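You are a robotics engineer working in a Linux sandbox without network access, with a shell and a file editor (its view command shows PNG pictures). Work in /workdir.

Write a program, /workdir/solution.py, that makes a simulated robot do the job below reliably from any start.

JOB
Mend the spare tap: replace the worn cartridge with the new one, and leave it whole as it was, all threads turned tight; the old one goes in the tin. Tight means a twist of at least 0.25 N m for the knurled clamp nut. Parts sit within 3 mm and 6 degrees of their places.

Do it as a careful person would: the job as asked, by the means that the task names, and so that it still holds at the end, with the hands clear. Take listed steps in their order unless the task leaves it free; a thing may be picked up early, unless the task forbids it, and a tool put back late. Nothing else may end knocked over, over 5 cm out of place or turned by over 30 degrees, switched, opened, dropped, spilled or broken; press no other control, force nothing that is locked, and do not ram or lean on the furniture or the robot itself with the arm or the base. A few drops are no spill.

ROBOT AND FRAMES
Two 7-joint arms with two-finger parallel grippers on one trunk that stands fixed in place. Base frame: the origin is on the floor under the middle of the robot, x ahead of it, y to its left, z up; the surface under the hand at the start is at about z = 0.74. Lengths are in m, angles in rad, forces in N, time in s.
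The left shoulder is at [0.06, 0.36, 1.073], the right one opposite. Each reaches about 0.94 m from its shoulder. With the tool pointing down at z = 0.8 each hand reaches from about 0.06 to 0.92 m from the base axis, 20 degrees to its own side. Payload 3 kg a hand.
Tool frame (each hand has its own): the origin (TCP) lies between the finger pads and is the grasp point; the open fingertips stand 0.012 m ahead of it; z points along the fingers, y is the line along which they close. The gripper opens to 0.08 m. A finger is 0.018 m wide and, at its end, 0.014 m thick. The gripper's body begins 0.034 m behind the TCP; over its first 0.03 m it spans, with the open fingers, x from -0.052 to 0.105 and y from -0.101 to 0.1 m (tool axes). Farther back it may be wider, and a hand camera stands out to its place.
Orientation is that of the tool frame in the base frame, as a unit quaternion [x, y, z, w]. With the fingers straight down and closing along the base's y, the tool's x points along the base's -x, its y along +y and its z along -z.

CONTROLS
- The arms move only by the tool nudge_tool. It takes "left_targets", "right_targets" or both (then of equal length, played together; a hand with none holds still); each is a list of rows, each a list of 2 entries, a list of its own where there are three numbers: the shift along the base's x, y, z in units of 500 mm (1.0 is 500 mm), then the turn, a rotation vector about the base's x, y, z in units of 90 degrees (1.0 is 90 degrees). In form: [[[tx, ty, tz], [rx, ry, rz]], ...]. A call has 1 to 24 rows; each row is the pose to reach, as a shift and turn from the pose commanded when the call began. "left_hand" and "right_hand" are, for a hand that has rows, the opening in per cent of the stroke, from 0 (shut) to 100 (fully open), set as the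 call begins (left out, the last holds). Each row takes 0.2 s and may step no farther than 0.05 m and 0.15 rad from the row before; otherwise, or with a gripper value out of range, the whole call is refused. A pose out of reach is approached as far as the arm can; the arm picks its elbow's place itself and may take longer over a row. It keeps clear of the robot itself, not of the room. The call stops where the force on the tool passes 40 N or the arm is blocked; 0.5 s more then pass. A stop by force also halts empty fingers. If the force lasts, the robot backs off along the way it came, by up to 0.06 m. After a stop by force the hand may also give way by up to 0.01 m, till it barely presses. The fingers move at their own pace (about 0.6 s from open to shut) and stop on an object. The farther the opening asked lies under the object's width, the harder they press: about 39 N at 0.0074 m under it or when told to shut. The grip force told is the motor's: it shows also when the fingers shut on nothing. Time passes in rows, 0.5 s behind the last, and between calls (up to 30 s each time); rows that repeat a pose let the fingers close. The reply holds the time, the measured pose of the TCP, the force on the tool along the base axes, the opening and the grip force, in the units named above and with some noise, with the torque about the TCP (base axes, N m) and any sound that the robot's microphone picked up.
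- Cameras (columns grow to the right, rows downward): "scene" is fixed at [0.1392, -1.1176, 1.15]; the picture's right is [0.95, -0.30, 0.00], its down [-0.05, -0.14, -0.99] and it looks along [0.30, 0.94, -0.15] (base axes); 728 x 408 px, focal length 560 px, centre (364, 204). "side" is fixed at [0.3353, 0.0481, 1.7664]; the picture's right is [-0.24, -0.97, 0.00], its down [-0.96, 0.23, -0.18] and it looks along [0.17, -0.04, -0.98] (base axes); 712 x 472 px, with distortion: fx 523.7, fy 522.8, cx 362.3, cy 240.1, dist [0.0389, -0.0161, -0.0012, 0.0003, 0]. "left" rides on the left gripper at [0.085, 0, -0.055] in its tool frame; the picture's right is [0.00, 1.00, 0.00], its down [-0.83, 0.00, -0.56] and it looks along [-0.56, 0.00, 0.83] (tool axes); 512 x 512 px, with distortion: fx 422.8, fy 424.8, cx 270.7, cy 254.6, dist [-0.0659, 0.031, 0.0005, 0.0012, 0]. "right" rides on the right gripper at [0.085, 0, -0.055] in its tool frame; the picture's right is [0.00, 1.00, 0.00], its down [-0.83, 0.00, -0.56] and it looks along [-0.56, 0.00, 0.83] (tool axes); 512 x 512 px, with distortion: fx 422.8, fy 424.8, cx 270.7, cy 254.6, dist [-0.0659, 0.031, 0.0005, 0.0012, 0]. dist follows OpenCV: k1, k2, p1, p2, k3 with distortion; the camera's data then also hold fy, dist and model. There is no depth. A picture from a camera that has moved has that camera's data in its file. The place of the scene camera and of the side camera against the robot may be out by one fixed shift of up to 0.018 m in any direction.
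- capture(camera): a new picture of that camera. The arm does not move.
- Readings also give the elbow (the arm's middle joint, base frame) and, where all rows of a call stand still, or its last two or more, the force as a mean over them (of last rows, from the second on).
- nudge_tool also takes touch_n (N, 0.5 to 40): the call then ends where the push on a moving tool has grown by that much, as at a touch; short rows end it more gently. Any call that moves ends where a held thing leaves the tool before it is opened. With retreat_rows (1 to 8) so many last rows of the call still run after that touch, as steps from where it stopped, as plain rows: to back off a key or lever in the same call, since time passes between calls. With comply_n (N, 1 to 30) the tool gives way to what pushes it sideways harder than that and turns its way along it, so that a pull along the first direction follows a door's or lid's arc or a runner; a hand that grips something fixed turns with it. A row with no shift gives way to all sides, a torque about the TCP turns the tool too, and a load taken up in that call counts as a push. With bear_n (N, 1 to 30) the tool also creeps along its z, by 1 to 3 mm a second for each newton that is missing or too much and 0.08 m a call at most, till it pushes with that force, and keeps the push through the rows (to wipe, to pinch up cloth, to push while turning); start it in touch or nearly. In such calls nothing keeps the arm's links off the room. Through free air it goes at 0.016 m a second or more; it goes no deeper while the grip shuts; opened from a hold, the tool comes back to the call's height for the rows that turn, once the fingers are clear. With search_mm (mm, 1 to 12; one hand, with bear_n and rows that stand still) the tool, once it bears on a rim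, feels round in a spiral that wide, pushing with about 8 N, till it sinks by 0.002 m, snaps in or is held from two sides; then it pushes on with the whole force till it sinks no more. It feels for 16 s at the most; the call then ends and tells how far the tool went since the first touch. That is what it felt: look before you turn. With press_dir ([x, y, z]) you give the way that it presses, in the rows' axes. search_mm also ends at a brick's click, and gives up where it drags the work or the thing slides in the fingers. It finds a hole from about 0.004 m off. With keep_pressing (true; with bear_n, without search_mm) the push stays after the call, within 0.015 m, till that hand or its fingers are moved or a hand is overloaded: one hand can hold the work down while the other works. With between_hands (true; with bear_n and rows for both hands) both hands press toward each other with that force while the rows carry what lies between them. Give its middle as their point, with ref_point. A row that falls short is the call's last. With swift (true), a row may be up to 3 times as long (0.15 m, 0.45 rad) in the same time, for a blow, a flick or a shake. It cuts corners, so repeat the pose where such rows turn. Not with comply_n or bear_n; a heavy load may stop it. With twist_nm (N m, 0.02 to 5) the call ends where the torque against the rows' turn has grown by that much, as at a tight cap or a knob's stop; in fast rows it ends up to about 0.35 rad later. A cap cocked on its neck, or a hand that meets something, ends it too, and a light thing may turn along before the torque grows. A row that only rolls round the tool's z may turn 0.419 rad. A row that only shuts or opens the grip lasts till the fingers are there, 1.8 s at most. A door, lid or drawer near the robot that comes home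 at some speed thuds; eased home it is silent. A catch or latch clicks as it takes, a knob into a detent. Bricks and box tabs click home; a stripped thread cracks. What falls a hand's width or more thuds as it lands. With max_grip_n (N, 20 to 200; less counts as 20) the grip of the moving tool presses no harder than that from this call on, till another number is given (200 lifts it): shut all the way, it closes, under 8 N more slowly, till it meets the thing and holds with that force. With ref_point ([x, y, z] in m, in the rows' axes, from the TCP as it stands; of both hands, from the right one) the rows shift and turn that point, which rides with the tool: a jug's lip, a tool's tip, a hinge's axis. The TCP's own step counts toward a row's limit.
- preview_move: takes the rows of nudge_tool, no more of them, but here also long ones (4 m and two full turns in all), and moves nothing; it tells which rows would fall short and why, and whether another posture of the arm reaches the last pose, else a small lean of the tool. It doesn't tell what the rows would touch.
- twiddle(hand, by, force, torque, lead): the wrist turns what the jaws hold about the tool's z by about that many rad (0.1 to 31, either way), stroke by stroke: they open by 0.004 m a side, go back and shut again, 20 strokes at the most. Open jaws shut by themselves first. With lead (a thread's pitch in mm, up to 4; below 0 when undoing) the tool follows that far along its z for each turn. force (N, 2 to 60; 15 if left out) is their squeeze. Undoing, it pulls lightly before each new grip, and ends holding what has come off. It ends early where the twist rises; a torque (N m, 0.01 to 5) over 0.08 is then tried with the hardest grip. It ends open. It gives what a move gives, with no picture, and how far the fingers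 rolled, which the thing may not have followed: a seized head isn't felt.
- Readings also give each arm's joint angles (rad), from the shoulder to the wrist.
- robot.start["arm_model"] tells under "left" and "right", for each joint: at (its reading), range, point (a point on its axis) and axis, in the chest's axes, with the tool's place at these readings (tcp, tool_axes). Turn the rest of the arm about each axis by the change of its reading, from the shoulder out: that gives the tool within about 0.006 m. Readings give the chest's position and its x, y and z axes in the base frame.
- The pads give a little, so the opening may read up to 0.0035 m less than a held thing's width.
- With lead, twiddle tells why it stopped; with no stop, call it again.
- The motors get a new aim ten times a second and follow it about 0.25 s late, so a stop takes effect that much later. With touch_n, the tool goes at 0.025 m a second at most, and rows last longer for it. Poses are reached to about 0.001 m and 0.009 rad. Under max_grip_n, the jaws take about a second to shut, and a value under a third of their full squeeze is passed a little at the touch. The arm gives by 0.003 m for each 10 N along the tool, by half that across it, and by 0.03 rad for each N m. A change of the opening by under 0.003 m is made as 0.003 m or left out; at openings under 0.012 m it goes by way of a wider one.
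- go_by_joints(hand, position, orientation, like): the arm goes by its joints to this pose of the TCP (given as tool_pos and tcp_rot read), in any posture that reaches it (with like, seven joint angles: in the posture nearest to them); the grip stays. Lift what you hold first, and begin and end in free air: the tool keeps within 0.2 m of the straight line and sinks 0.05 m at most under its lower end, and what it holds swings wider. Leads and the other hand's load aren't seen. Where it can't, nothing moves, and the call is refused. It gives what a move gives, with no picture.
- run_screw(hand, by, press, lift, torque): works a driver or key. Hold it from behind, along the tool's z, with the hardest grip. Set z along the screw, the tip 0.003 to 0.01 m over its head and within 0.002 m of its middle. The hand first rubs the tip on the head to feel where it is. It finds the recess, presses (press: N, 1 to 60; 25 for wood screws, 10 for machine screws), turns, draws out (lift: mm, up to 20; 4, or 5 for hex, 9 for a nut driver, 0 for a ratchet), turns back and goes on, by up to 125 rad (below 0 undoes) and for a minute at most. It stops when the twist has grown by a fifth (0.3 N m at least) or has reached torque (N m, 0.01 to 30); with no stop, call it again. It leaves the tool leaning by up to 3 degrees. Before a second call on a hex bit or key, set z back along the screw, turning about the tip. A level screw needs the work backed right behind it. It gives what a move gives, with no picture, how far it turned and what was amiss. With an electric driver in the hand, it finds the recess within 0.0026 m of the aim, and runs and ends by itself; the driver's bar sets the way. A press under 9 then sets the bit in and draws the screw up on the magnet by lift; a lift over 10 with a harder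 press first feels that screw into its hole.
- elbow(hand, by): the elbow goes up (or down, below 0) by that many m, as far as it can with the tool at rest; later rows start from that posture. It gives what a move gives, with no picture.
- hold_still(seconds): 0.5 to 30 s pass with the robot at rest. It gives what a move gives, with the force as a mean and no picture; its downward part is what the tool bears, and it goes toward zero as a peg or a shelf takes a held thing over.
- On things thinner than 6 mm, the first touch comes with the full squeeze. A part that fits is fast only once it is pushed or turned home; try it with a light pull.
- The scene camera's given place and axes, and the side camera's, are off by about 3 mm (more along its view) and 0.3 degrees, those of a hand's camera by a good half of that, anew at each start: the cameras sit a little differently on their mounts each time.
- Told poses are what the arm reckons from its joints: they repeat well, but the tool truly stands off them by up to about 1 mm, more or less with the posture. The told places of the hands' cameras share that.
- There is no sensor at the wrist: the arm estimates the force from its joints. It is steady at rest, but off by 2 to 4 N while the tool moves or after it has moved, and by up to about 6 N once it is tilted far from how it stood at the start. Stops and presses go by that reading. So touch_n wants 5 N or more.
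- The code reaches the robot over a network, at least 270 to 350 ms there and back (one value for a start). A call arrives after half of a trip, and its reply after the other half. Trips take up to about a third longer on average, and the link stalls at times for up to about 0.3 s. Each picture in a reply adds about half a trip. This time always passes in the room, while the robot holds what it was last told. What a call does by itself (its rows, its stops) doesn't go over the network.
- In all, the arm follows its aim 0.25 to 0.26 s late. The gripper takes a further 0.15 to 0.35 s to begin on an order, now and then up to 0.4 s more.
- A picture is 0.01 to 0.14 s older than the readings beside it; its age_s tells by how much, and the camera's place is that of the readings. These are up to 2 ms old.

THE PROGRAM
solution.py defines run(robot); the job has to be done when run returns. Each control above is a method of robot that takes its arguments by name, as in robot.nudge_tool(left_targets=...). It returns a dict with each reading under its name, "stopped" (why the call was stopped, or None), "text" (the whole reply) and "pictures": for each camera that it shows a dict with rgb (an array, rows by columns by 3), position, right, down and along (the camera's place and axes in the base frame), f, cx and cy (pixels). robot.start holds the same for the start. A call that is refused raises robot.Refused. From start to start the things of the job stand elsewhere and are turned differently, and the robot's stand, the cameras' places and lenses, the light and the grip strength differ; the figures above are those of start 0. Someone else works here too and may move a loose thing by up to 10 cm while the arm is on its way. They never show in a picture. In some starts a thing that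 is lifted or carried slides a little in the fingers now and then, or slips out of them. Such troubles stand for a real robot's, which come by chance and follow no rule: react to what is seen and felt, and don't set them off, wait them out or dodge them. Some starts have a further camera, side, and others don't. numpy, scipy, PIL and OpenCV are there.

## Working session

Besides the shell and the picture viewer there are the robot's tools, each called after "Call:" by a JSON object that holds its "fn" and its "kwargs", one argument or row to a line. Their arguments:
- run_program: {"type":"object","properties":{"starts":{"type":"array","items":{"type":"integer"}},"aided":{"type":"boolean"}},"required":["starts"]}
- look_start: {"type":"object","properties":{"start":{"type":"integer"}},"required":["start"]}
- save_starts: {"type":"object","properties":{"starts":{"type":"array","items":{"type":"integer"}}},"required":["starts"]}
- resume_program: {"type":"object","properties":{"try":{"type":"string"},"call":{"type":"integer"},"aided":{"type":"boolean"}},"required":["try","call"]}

Start 0 reads:
time_s: 0.0
left_tool_pos: [0.532, 0.2114, 1.1344]
left_tcp_rot: [0.0, 1.0, 0.0, 0.0]
left_force: [0.0, 0.0, 0.0]
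left_ft_torque: [0.0, 0.0, 0.0]
left_grip_width: 0.08
left_grasp_force: 0.1
left_joint angles: [0.188, -0.201, 0.11, 2.129, 0.024, 1.213, 0.286]
left_elbow: [0.075, 0.348, 1.3988]
right_tool_pos: [0.6498, -0.2411, 1.1231]
right_tcp_rot: [0.001, 1.0, 0.0, 0.0]
right_force: [0.0, 0.0, 0.0]
right_ft_torque: [0.0, 0.0, 0.0]
right_grip_width: 0.08
right_grasp_force: 0.2
right_joint angles: [0.115, 0.133, 0.089, 1.766, -0.012, 1.244, 0.208]
right_elbow: [0.1819, -0.339, 1.3749]
chest position: [-0.0001, 0.0, 1.073]
chest axes: [[1.0, 0.0004, 0.0], [-0.0004, 1.0, 0.0], [0.0, 0.0, 1.0]]
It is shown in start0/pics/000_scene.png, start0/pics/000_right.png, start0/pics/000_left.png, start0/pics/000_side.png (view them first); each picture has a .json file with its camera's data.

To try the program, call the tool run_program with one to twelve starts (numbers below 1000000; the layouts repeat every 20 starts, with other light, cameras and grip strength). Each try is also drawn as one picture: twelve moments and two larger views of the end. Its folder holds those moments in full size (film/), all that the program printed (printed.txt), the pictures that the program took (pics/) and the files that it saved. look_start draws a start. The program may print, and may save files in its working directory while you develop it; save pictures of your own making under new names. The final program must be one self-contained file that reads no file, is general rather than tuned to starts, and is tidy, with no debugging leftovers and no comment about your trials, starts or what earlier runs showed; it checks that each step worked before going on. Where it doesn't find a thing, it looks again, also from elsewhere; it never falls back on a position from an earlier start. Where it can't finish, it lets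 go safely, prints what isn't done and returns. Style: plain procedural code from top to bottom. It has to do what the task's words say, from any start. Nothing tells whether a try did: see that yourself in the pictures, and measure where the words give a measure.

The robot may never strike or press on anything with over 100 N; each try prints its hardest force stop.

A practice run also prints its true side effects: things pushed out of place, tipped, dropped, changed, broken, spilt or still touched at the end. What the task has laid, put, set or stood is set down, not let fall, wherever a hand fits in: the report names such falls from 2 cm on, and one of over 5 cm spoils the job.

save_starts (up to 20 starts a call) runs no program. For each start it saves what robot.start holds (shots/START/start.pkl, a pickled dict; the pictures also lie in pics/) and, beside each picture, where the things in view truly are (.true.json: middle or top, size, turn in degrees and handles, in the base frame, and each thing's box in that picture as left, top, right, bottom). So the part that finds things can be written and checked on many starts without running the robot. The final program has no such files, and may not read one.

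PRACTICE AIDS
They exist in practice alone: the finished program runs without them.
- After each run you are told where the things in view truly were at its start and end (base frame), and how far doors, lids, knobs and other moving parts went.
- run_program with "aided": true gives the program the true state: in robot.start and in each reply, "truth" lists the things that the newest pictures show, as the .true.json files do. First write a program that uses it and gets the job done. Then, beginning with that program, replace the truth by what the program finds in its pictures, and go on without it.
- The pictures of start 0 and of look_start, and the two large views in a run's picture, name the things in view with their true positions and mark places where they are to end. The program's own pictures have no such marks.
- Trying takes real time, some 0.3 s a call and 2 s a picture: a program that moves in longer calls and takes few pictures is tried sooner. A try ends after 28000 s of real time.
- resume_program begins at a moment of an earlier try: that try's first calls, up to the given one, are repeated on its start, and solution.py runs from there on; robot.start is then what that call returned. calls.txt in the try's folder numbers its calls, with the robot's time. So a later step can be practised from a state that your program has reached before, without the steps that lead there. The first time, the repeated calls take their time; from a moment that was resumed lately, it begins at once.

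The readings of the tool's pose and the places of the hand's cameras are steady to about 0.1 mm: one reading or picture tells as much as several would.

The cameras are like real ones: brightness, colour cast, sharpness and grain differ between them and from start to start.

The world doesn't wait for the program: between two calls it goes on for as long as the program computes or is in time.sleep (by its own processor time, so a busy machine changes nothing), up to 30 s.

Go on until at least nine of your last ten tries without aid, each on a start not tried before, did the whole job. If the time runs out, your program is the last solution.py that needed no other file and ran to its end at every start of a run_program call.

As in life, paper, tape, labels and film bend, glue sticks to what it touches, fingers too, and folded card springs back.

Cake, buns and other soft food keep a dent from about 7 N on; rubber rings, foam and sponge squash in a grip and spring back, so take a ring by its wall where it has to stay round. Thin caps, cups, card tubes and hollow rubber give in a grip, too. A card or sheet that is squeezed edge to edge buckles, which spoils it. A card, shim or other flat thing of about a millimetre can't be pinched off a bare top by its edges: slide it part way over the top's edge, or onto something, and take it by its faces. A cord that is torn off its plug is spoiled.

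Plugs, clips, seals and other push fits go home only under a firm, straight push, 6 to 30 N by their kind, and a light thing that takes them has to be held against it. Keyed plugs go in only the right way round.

```bash
cd /workdir; ls -laR . | head -60; cat start0/pics/*.json
```

```text
.:
total 16
drwxr-xr-x  4 agent agent 4096 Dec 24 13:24 .
drwxr-xr-x 22 root  root  4096 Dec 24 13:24 ..
drwxr-xr-x  2 agent agent 4096 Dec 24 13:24 pics
drwxr-xr-x  3 agent agent 4096 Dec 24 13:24 start0

./pics:
total 8
drwxr-xr-x 2 agent agent 4096 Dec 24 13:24 .
drwxr-xr-x 4 agent agent 4096 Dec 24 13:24 ..

./start0:
total 12
drwxr-xr-x 3 agent agent 4096 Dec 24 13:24 .
drwxr-xr-x 4 agent agent 4096 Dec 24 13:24 ..
drwxr-xr-x 2 agent agent 4096 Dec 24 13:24 pics

./start0/pics:
total 1524
drwxr-xr-x 2 agent agent   4096 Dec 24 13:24 .
drwxr-xr-x 3 agent agent   4096 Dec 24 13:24 ..
-rw-r--r-- 1 agent agent    273 Jan  1  1970 000_left.json
-rw-r--r-- 1 agent agent 302131 Jan  1  1970 000_left.png
-rw-r--r-- 1 agent agent    271 Jan  1  1970 000_right.json
-rw-r--r-- 1 agent agent 300005 Jan  1  1970 000_right.png
-rw-r--r-- 1 agent agent    196 Jan  1  1970 000_scene.json
-rw-r--r-- 1 agent agent 398949 Jan  1  1970 000_scene.png
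-rw-r--r-- 1 agent agent    277 Jan  1  1970 000_side.json
-rw-r--r-- 1 agent agent 526837 Jan  1  1970 000_side.png
{"position": [0.4462, 0.2108, 1.1885], "right": [-0.0009, 1.0, -0.0003], "down": [0.8284, 0.0009, 0.5602], "along": [0.5602, 0.0002, -0.8284], "f": 422.8, "cx": 270.7, "cy": 254.6, "fy": 424.8, "dist": [-0.0659, 0.031, 0.0005, 0.0012, 0], "model": "radial", "age_s": 0.018}{"position": [0.5643, -0.2407, 1.1776], "right": [0.001, 1.0, 0.0001], "down": [0.828, -0.0008, 0.5607], "along": [0.5607, -0.0005, -0.828], "f": 422.8, "cx": 270.7, "cy": 254.6, "fy": 424.8, "dist": [-0.0659, 0.031, 0.0005, 0.0012, 0], "model": "radial", "age_s": 0.015}{"position": [0.1392, -1.1176, 1.15], "right": [0.9523, -0.305, 0.0], "down": [-0.0459, -0.1434, -0.9886], "along": [0.3015, 0.9415, -0.1506], "f": 560.5, "cx": 364.0, "cy": 204.0, "age_s": 0.039}{"position": [0.3353, 0.0481, 1.7664], "right": [-0.2371, -0.9715, 0.0], "down": [-0.9561, 0.2333, -0.1771], "along": [0.1721, -0.042, -0.9842], "f": 523.7, "cx": 362.3, "cy": 240.1, "fy": 522.8, "dist": [0.0389, -0.0161, -0.0012, 0.0003, 0], "model": "radial", "age_s": 0.043}
```

View /workdir/start0/pics/000_scene.png

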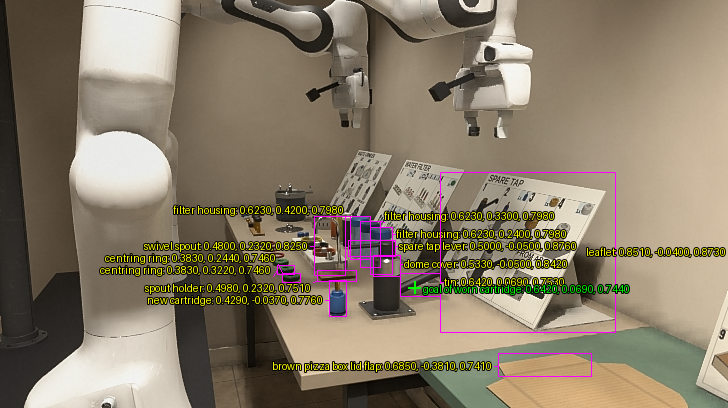

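View /workdir/start0/pics/000_right.png

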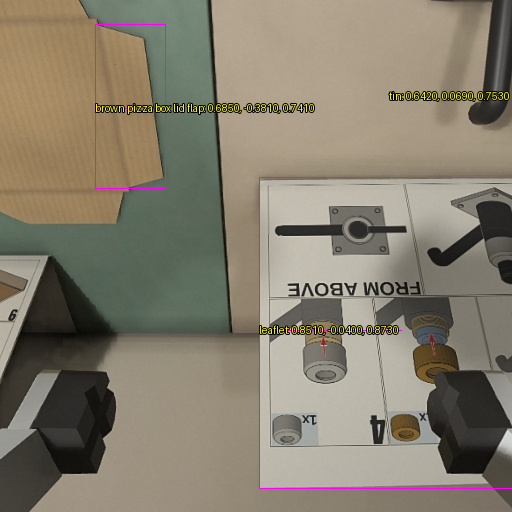

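View /workdir/start0/pics/000_left.png

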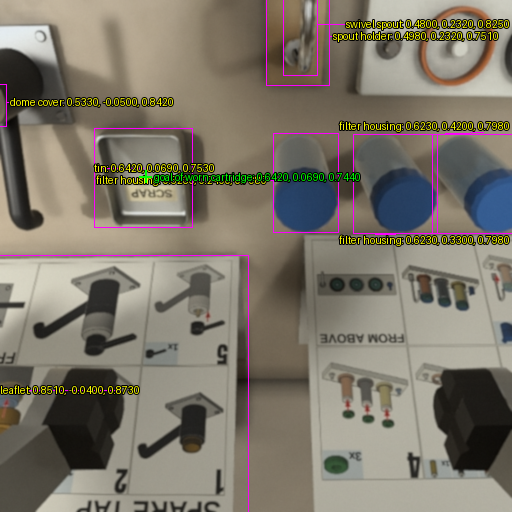

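View /workdir/start0/pics/000_side.png

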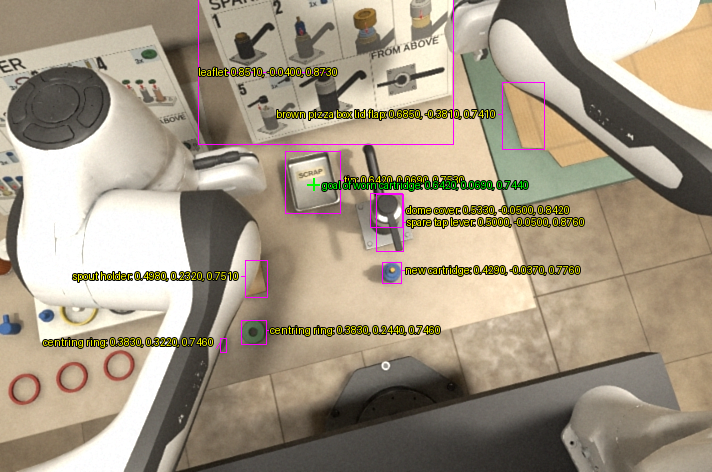

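Call:
{"fn": "save_starts", "kwargs": {
  "starts": [0,1,2,3,4,5,6,7,8,9,10,11,12,13,14,15,16,17,18,19]
}}

```text
shots/0: start.pkl, pics/000_scene.true.json, pics/000_right.true.json, pics/000_left.true.json, pics/000_side.true.json
shots/1: start.pkl, pics/000_scene.true.json, pics/000_right.true.json, pics/000_left.true.json, pics/000_side.true.json
shots/2: start.pkl, pics/000_scene.true.json, pics/000_right.true.json, pics/000_left.true.json, pics/000_side.true.json
shots/3: start.pkl, pics/000_scene.true.json, pics/000_right.true.json, pics/000_left.true.json, pics/000_side.true.json
shots/4: start.pkl, pics/000_scene.true.json, pics/000_right.true.json, pics/000_left.true.json, pics/000_side.true.json
shots/5: start.pkl, pics/000_scene.true.json, pics/000_right.true.json, pics/000_left.true.json, pics/000_side.true.json
shots/6: start.pkl, pics/000_scene.true.json, pics/000_right.true.json, pics/000_left.true.json, pics/000_side.true.json
shots/7: start.pkl, pics/000_scene.true.json, pics/000_right.true.json, pics/000_left.true.json, pics/000_side.true.json
shots/8: start.pkl, pics/000_scene.true.json, pics/000_right.true.json, pics/000_left.true.json, pics/000_side.true.json
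shots/9: start.pkl, pics/000_scene.true.json, pics/000_right.true.json, pics/000_left.true.json, pics/000_side.true.json
shots/10: start.pkl, pics/000_scene.true.json, pics/000_right.true.json, pics/000_left.true.json, pics/000_side.true.json
shots/11: start.pkl, pics/000_scene.true.json, pics/000_right.true.json, pics/000_left.true.json, pics/000_side.true.json
shots/12: start.pkl, pics/000_scene.true.json, pics/000_right.true.json, pics/000_left.true.json, pics/000_side.true.json
shots/13: start.pkl, pics/000_scene.true.json, pics/000_right.true.json, pics/000_left.true.json, pics/000_side.true.json
shots/14: start.pkl, pics/000_scene.true.json, pics/000_right.true.json, pics/000_left.true.json, pics/000_side.true.json
shots/15: start.pkl, pics/000_scene.true.json, pics/000_right.true.json, pics/000_left.true.json, pics/000_side.true.json
shots/16: start.pkl, pics/000_scene.true.json, pics/000_right.true.json, pics/000_left.true.json, pics/000_side.true.json
shots/17: start.pkl, pics/000_scene.true.json, pics/000_right.true.json, pics/000_left.true.json, pics/000_side.true.json
shots/18: start.pkl, pics/000_scene.true.json, pics/000_right.true.json, pics/000_left.true.json, pics/000_side.true.json
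shots/19: start.pkl, pics/000_scene.true.json, pics/000_right.true.json, pics/000_left.true.json, pics/000_side.true.json
```

```bash
cd /workdir; nproc; free -g; python3 -V; python3 -c "import cv2, numpy, scipy; print(cv2.__version__, numpy.__version__, scipy.__version__)"; pip list 2>/dev/null
```

```text
2
               total        used        free      shared  buff/cache   available
Mem:               3           0           3           0           0           3
Swap:              0           0           0
Python 3.13.15
4.12.0 2.3.5 1.16.1
```

```bash
cd /workdir; ls shots/0 shots/0/pics; for c in scene side left right; do echo $c; cat shots/0/pics/000_$c.true.json; echo; done; python3 -c "
import pickle
d=pickle.load(open('shots/0/start.pkl','rb'))
for k,v in d.items():
    if k=='pictures':
        for c,p in v.items(): print(c,{a:(b if a!='rgb' else b.shape) for a,b in p.items()})
    else: print(k,':',v)
"
```

```text
shots/0:
pics
start.pkl

shots/0/pics:
000_left.json
000_left.png
000_left.true.json
000_right.json
000_right.png
000_right.true.json
000_scene.json
000_scene.png
000_scene.true.json
000_side.json
000_side.png
000_side.true.json
scene
{"time_s": 0.0, "things": [{"name": "new cartridge", "centre": [0.429, -0.037, 0.776], "size": [0.035, 0.035, 0.072], "yaw": -151.0, "tilt": 0, "foot_top_z": [0.74, 0.812], "box": [329, 280, 346, 316]}, {"name": "dome cover", "centre": [0.533, -0.05, 0.842], "size": [0.057, 0.057, 0.037], "yaw": -90.0, "tilt": 0, "foot_top_z": [0.823, 0.86], "box": [373, 255, 400, 276]}, {"name": "spare tap lever", "centre": [0.5, -0.05, 0.876], "size": [0.036, 0.102, 0.026], "yaw": -90.0, "tilt": 0, "foot_top_z": [0.863, 0.889], "box": [348, 240, 395, 256]}, {"name": "scrap tray", "top": [0.642, 0.069, 0.744], "size": [0.084, 0.104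], "yaw": -91.0}, {"name": "swivel spout", "centre": [0.48, 0.232, 0.825], "size": [0.023, 0.073, 0.156], "yaw": -90.0, "tilt": 3, "foot_top_z": [0.745, 0.905], "box": [314, 216, 345, 275]}, {"name": "filter housing", "centre": [0.623, 0.24, 0.798], "size": [0.056, 0.056, 0.117], "yaw": -90.0, "tilt": 0, "foot_top_z": [0.74, 0.857], "box": [370, 227, 392, 274]}, {"name": "filter housing", "centre": [0.623, 0.33, 0.798], "size": [0.056, 0.056, 0.117], "yaw": -90.0, "tilt": 0, "foot_top_z": [0.74, 0.857], "box": [360, 221, 380, 267]}, {"name": "spout holder", "centre": [0.498, 0.232, 0.751], "size": [0.056, 0.09, 0.023], "yaw": -90.0, "tilt": 0, "foot_top_z": [0.74, 0.763], "box": [317, 270, 356, 281]}, {"name": "filter housing", "centre": [0.623, 0.42, 0.798], "size": [0.056, 0.056, 0.117], "yaw": -90.0, "tilt": 0, "foot_top_z": [0.74, 0.857], "box": [350, 216, 370, 259]}, {"name": "brown pizza box lid flap", "centre": [0.685, -0.381, 0.741], "handles": [[0.685, -0.368, 0.741]], "moves": "turns", "axis": [1.0, 0.0, 0.0], "pivot": [0.685, -0.402, 0.741], "now": 0.0, "shut_open": [90.0, 0.0], "box": [498, 353, 591, 376]}, {"name": "leaflet", "centre": [0.851, -0.04, 0.873], "size": [0.42, 0.193, 0.265], "yaw": -89.0, "tilt": 0, "foot_top_z": [0.74, 1.005], "box": [440, 172, 615, 332]}, {"name": "centring ring", "centre": [0.383, 0.244, 0.746], "size": [0.046, 0.046, 0.012], "yaw": -90.0, "tilt": 0, "foot_top_z": [0.74, 0.752], "box": [282, 273, 300, 282]}, {"name": "tin", "centre": [0.642, 0.069, 0.753], "size": [0.09, 0.11, 0.026], "yaw": -91.0, "tilt": 0, "foot_top_z": [0.74, 0.766], "box": [400, 273, 440, 296]}, {"name": "centring ring", "centre": [0.383, 0.322, 0.746], "size": [0.046, 0.046, 0.012], "yaw": -90.0, "tilt": 0, "foot_top_z": [0.74, 0.752], "box": [277, 265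, 294, 274]}]}
side
{"time_s": 0.0, "things": [{"name": "new cartridge", "centre": [0.429, -0.037, 0.776], "size": [0.035, 0.035, 0.072], "yaw": -151.0, "tilt": 0, "foot_top_z": [0.74, 0.812], "box": [382, 262, 401, 283]}, {"name": "dome cover", "centre": [0.533, -0.05, 0.842], "size": [0.057, 0.057, 0.037], "yaw": -90.0, "tilt": 0, "foot_top_z": [0.823, 0.86], "box": [370, 193, 402, 227]}, {"name": "spare tap lever", "centre": [0.5, -0.05, 0.876], "size": [0.036, 0.102, 0.026], "yaw": -90.0, "tilt": 0, "foot_top_z": [0.863, 0.889], "box": [376, 194, 403, 251]}, {"name": "scrap tray", "top": [0.642, 0.069, 0.744], "size": [0.084, 0.104], "yaw": -91.0}, {"name": "swivel spout", "centre": [0.48, 0.232, 0.825], "size": [0.023, 0.073, 0.156], "yaw": -90.0, "tilt": 3, "foot_top_z": [0.745, 0.905]}, {"name": "filter housing", "centre": [0.623, 0.24, 0.798], "size": [0.056, 0.056, 0.117], "yaw": -90.0, "tilt": 0, "foot_top_z": [0.74, 0.857]}, {"name": "filter housing", "centre": [0.623, 0.33, 0.798], "size": [0.056, 0.056, 0.117], "yaw": -90.0, "tilt": 0, "foot_top_z": [0.74, 0.857]}, {"name": "spout holder", "centre": [0.498, 0.232, 0.751], "size": [0.056, 0.09, 0.023], "yaw": -90.0, "tilt": 0, "foot_top_z": [0.74, 0.763], "box": [245, 260, 267, 297]}, {"name": "filter housing", "centre": [0.623, 0.42, 0.798], "size": [0.056, 0.056, 0.117], "yaw": -90.0, "tilt": 0, "foot_top_z": [0.74, 0.857]}, {"name": "brown pizza box lid flap", "centre": [0.685, -0.381, 0.741], "handles": [[0.685, -0.368, 0.741]], "moves": "turns", "axis": [1.0, 0.0, 0.0], "pivot": [0.685, -0.402, 0.741], "now": 0.0, "shut_open": [90.0, 0.0], "box": [502, 82, 544, 149]}, {"name": "leaflet", "centre": [0.851, -0.04, 0.873], "size": [0.42, 0.193, 0.265], "yaw": -89.0, "tilt": 0, "foot_top_z": [0.74, 1.005], "box":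 [198, -2, 453, 144]}, {"name": "centring ring", "centre": [0.383, 0.244, 0.746], "size": [0.046, 0.046, 0.012], "yaw": -90.0, "tilt": 0, "foot_top_z": [0.74, 0.752], "box": [241, 320, 266, 344]}, {"name": "tin", "centre": [0.642, 0.069, 0.753], "size": [0.09, 0.11, 0.026], "yaw": -91.0, "tilt": 0, "foot_top_z": [0.74, 0.766], "box": [285, 151, 340, 213]}, {"name": "centring ring", "centre": [0.383, 0.322, 0.746], "size": [0.046, 0.046, 0.012], "yaw": -90.0, "tilt": 0, "foot_top_z": [0.74, 0.752], "box": [220, 338, 226, 352]}]}
left
{"time_s": 0.0, "things": [{"name": "new cartridge", "centre": [0.429, -0.037, 0.776], "size": [0.035, 0.035, 0.072], "yaw": -151.0, "tilt": 0, "foot_top_z": [0.74, 0.812]}, {"name": "dome cover", "centre": [0.533, -0.05, 0.842], "size": [0.057, 0.057, 0.037], "yaw": -90.0, "tilt": 0, "foot_top_z": [0.823, 0.86], "box": [-4, 84, 6, 126]}, {"name": "spare tap lever", "centre": [0.5, -0.05, 0.876], "size": [0.036, 0.102, 0.026], "yaw": -90.0, "tilt": 0, "foot_top_z": [0.863, 0.889]}, {"name": "scrap tray", "top": [0.642, 0.069, 0.744], "size": [0.084, 0.104], "yaw": -91.0}, {"name": "swivel spout", "centre": [0.48, 0.232, 0.825], "size": [0.023, 0.073, 0.156], "yaw": -90.0, "tilt": 3, "foot_top_z": [0.745, 0.905], "box": [283, -23, 317, 75]}, {"name": "filter housing", "centre": [0.623, 0.24, 0.798], "size": [0.056, 0.056, 0.117], "yaw": -90.0, "tilt": 0, "foot_top_z": [0.74, 0.857], "box": [273, 133, 338, 232]}, {"name": "filter housing", "centre": [0.623, 0.33, 0.798], "size": [0.056, 0.056, 0.117], "yaw": -90.0, "tilt": 0, "foot_top_z": [0.74, 0.857], "box": [353, 134, 437, 233]}, {"name": "spout holder", "centre": [0.498, 0.232, 0.751], "size": [0.056, 0.09, 0.023], "yaw": -90.0, "tilt": 0, "foot_top_z": [0.74, 0.763], "box": [266, -19, 329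, 85]}, {"name": "filter housing", "centre": [0.623, 0.42, 0.798], "size": [0.056, 0.056, 0.117], "yaw": -90.0, "tilt": 0, "foot_top_z": [0.74, 0.857], "box": [432, 134, 535, 233]}, {"name": "brown pizza box lid flap", "centre": [0.685, -0.381, 0.741], "handles": [[0.685, -0.368, 0.741]], "moves": "turns", "axis": [1.0, 0.0, 0.0], "pivot": [0.685, -0.402, 0.741], "now": 0.0, "shut_open": [90.0, 0.0]}, {"name": "leaflet", "centre": [0.851, -0.04, 0.873], "size": [0.42, 0.193, 0.265], "yaw": -89.0, "tilt": 0, "foot_top_z": [0.74, 1.005], "box": [-5, 255, 248, 531]}, {"name": "centring ring", "centre": [0.383, 0.244, 0.746], "size": [0.046, 0.046, 0.012], "yaw": -90.0, "tilt": 0, "foot_top_z": [0.74, 0.752]}, {"name": "tin", "centre": [0.642, 0.069, 0.753], "size": [0.09, 0.11, 0.026], "yaw": -91.0, "tilt": 0, "foot_top_z": [0.74, 0.766], "box": [94, 128, 192, 227]}, {"name": "centring ring", "centre": [0.383, 0.322, 0.746], "size": [0.046, 0.046, 0.012], "yaw": -90.0, "tilt": 0, "foot_top_z": [0.74, 0.752]}]}
right
{"time_s": 0.0, "things": [{"name": "new cartridge", "centre": [0.429, -0.037, 0.776], "size": [0.035, 0.035, 0.072], "yaw": -151.0, "tilt": 0, "foot_top_z": [0.74, 0.812]}, {"name": "dome cover", "centre": [0.533, -0.05, 0.842], "size": [0.057, 0.057, 0.037], "yaw": -90.0, "tilt": 0, "foot_top_z": [0.823, 0.86]}, {"name": "spare tap lever", "centre": [0.5, -0.05, 0.876], "size": [0.036, 0.102, 0.026], "yaw": -90.0, "tilt": 0, "foot_top_z": [0.863, 0.889]}, {"name": "scrap tray", "top": [0.642, 0.069, 0.744], "size": [0.084, 0.104], "yaw": -91.0}, {"name": "swivel spout", "centre": [0.48, 0.232, 0.825], "size": [0.023, 0.073, 0.156], "yaw": -90.0, "tilt": 3, "foot_top_z": [0.745, 0.905]}, {"name": "filter housing", "centre": [0.623, 0.24, 0.798], "size": [0.056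, 0.056, 0.117], "yaw": -90.0, "tilt": 0, "foot_top_z": [0.74, 0.857]}, {"name": "filter housing", "centre": [0.623, 0.33, 0.798], "size": [0.056, 0.056, 0.117], "yaw": -90.0, "tilt": 0, "foot_top_z": [0.74, 0.857]}, {"name": "spout holder", "centre": [0.498, 0.232, 0.751], "size": [0.056, 0.09, 0.023], "yaw": -90.0, "tilt": 0, "foot_top_z": [0.74, 0.763]}, {"name": "filter housing", "centre": [0.623, 0.42, 0.798], "size": [0.056, 0.056, 0.117], "yaw": -90.0, "tilt": 0, "foot_top_z": [0.74, 0.857]}, {"name": "brown pizza box lid flap", "centre": [0.685, -0.381, 0.741], "handles": [[0.685, -0.368, 0.741]], "moves": "turns", "axis": [1.0, 0.0, 0.0], "pivot": [0.685, -0.402, 0.741], "now": 0.0, "shut_open": [90.0, 0.0], "box": [95, 24, 165, 188]}, {"name": "leaflet", "centre": [0.851, -0.04, 0.873], "size": [0.42, 0.193, 0.265], "yaw": -89.0, "tilt": 0, "foot_top_z": [0.74, 1.005], "box": [259, 177, 548, 488]}, {"name": "centring ring", "centre": [0.383, 0.244, 0.746], "size": [0.046, 0.046, 0.012], "yaw": -90.0, "tilt": 0, "foot_top_z": [0.74, 0.752]}, {"name": "tin", "centre": [0.642, 0.069, 0.753], "size": [0.09, 0.11, 0.026], "yaw": -91.0, "tilt": 0, "foot_top_z": [0.74, 0.766], "box": [523, 53, 547, 134]}, {"name": "centring ring", "centre": [0.383, 0.322, 0.746], "size": [0.046, 0.046, 0.012], "yaw": -90.0, "tilt": 0, "foot_top_z": [0.74, 0.752]}]}
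stopped : None
text : time_s: 0.0
left_tool_pos: [0.532, 0.2114, 1.1344]
left_tcp_rot: [0.0, 1.0, 0.0, 0.0]
left_force: [0.0, 0.0, 0.0]
left_ft_torque: [0.0, 0.0, 0.0]
left_grip_width: 0.08
left_grasp_force: 0.1
left_joint angles: [0.188, -0.201, 0.11, 2.129, 0.024, 1.213, 0.286]
left_elbow: [0.075, 0.348, 1.3988]
right_tool_pos: [0.6498, -0.2411, 1.1231]
right_tcp_rot: [0.001, 1.0, 0.0, 0.0]
right_force: [0.0, 0.0, 0.0]
right_ft_torque: [0.0, 0.0, 0.0]
right_grip_width: 0.08
right_grasp_force: 0.2
right_joint angles: [0.115, 0.133, 0.089, 1.766, -0.012, 1.244, 0.208]
right_elbow: [0.1819, -0.339, 1.3749]
chest position: [-0.0001, 0.0, 1.073]
chest axes: [[1.0, 0.0004, 0.0], [-0.0004, 1.0, 0.0], [0.0, 0.0, 1.0]]
time_s : 0.0
left_tool_pos : [0.532, 0.2114, 1.1344]
left_tcp_rot : [0.0, 1.0, 0.0, 0.0]
left_force : [0.0, 0.0, 0.0]
left_ft_torque : [0.0, 0.0, 0.0]
left_grip_width : 0.08
left_grasp_force : 0.1
left_joint angles : [0.188, -0.201, 0.11, 2.129, 0.024, 1.213, 0.286]
left_elbow : [0.075, 0.348, 1.3988]
right_tool_pos : [0.6498, -0.2411, 1.1231]
right_tcp_rot : [0.001, 1.0, 0.0, 0.0]
right_force : [0.0, 0.0, 0.0]
right_ft_torque : [0.0, 0.0, 0.0]
right_grip_width : 0.08
right_grasp_force : 0.2
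right_joint angles : [0.115, 0.133, 0.089, 1.766, -0.012, 1.244, 0.208]
right_elbow : [0.1819, -0.339, 1.3749]
chest position : [-0.0001, 0.0, 1.073]
chest axes : [[1.0, 0.0004, 0.0], [-0.0004, 1.0, 0.0], [0.0, 0.0, 1.0]]
scene {'position': array([ 0.1392, -1.1176,  1.15  ]), 'right': array([ 0.9523, -0.305 ,  0.    ]), 'down': array([-0.0459, -0.1434, -0.9886]), 'along': array([ 0.3015,  0.9415, -0.1506]), 'f': 560.5, 'cx': 364.0, 'cy': 204.0, 'age_s': 0.039, 'rgb': (408, 728, 3)}
right {'position': array([ 0.5643, -0.2407,  1.1776]), 'right': array([1.e-03, 1.e+00, 1.e-04]), 'down': array([ 8.280e-01, -8.000e-04,  5.607e-01]), 'along': array([ 5.607e-01, -5.000e-04, -8.280e-01]), 'f': 422.8, 'cx': 270.7, 'cy': 254.6, 'fy': 424.8, 'dist': array([-0.0659,  0.031 ,  0.0005,  0.0012,  0.    ]), 'model': 'radial', 'age_s': 0.015, 'rgb': (512, 512, 3)}
left {'position': array([0.4462, 0.2108, 1.1885]), 'right': array([-9.e-04,  1.e+00, -3.e-04]), 'down': array([0.8284, 0.0009, 0.5602]), 'along': array([ 5.602e-01,  2.000e-04, -8.284e-01]), 'f': 422.8, 'cx': 270.7, 'cy': 254.6, 'fy': 424.8, 'dist': array([-0.0659,  0.031 ,  0.0005,  0.0012,  0.    ]), 'model': 'radial', 'age_s': 0.018, 'rgb': (512, 512, 3)}
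side {'position': array([0.3353, 0.0481, 1.7664]), 'right': array([-0.2371, -0.9715,  0.    ]), 'down': array([-0.9561,  0.2333, -0.1771]), 'along': array([ 0.1721, -0.042 , -0.9842]), 'f': 523.7, 'cx': 362.3, 'cy': 240.1, 'fy': 522.8, 'dist': array([ 0.0389, -0.0161, -0.0012,  0.0003,  0.    ]), 'model': 'radial', 'age_s': 0.043, 'rgb': (472, 712, 3)}
arm_model : {'left': {'at': [0.1878, -0.20019, 0.10926, 2.12878, 0.02356, 1.21248, 0.28658], 'range': [[-2.86234, 2.86234], [-1.72788, 1.72788], [-2.86234, 2.86234], [0.10472, 3.03687], [-2.86234, 2.86234], [-0.57596, 3.12414], [-3.64774, 2.07694]], 'point': [[0.06, 0.36, 0.0], [0.06, 0.36, 0.0], [-0.0017, 0.3717, 0.3097], [0.0756, 0.3479, 0.326], [0.4477, 0.2362, 0.2683], [0.4477, 0.2362, 0.2683], [0.532, 0.2113, 0.1613]], 'axis': [[0.0, 0.0, -1.0], [0.1867, 0.9824, 0.0], [0.1953, -0.0371, -0.98], [0.2906, 0.9566, 0.0217], [-0.8981, 0.2648, 0.3512], [0.2827, 0.9592, -0.0004], [0.0007, 0.0003, 1.0]], 'slides': [False, False, False, False, False, False, False], 'tcp': [0.5319, 0.2112, 0.0613], 'tool_axes': [[-1.0, -0.0001, 0.0007], [-0.0001, 1.0, -0.0003], [-0.0007, -0.0003, -1.0]]}, 'right': {'at': [0.11467, 0.13195, 0.08919, 1.7668, -0.01187, 1.24355, 0.20857], 'range': [[-2.86234, 2.86234], [-1.72788, 1.72788], [-2.86234, 2.86234], [0.10472, 3.03687], [-2.86234, 2.86234], [-0.57596, 3.12414], [-3.64774, 2.07694]], 'point': [[0.06, -0.36, 0.0], [0.06, -0.36, 0.0], [0.1013, -0.3552, 0.3133], [0.1814, -0.3386, 0.3024], [0.5634, -0.2595, 0.2571], [0.5634, -0.2595, 0.2571], [0.6495, -0.2413, 0.1501]], 'axis': [[0.0, 0.0, 1.0], [-0.1143, 0.9934, 0.0], [0.1307, 0.015, 0.9913], [-0.2016, 0.9794, 0.0117], [0.9267, 0.1946, -0.3215], [-0.2053, 0.9787, 0.0005], [-0.0002, 0.0005, -1.0]], 'slides': [False, False, False, False, False,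 False, False], 'tcp': [0.6495, -0.2413, 0.0501], 'tool_axes': [[-1.0, 0.0018, 0.0002], [0.0018, 1.0, 0.0005], [-0.0002, 0.0005, -1.0]]}}
```

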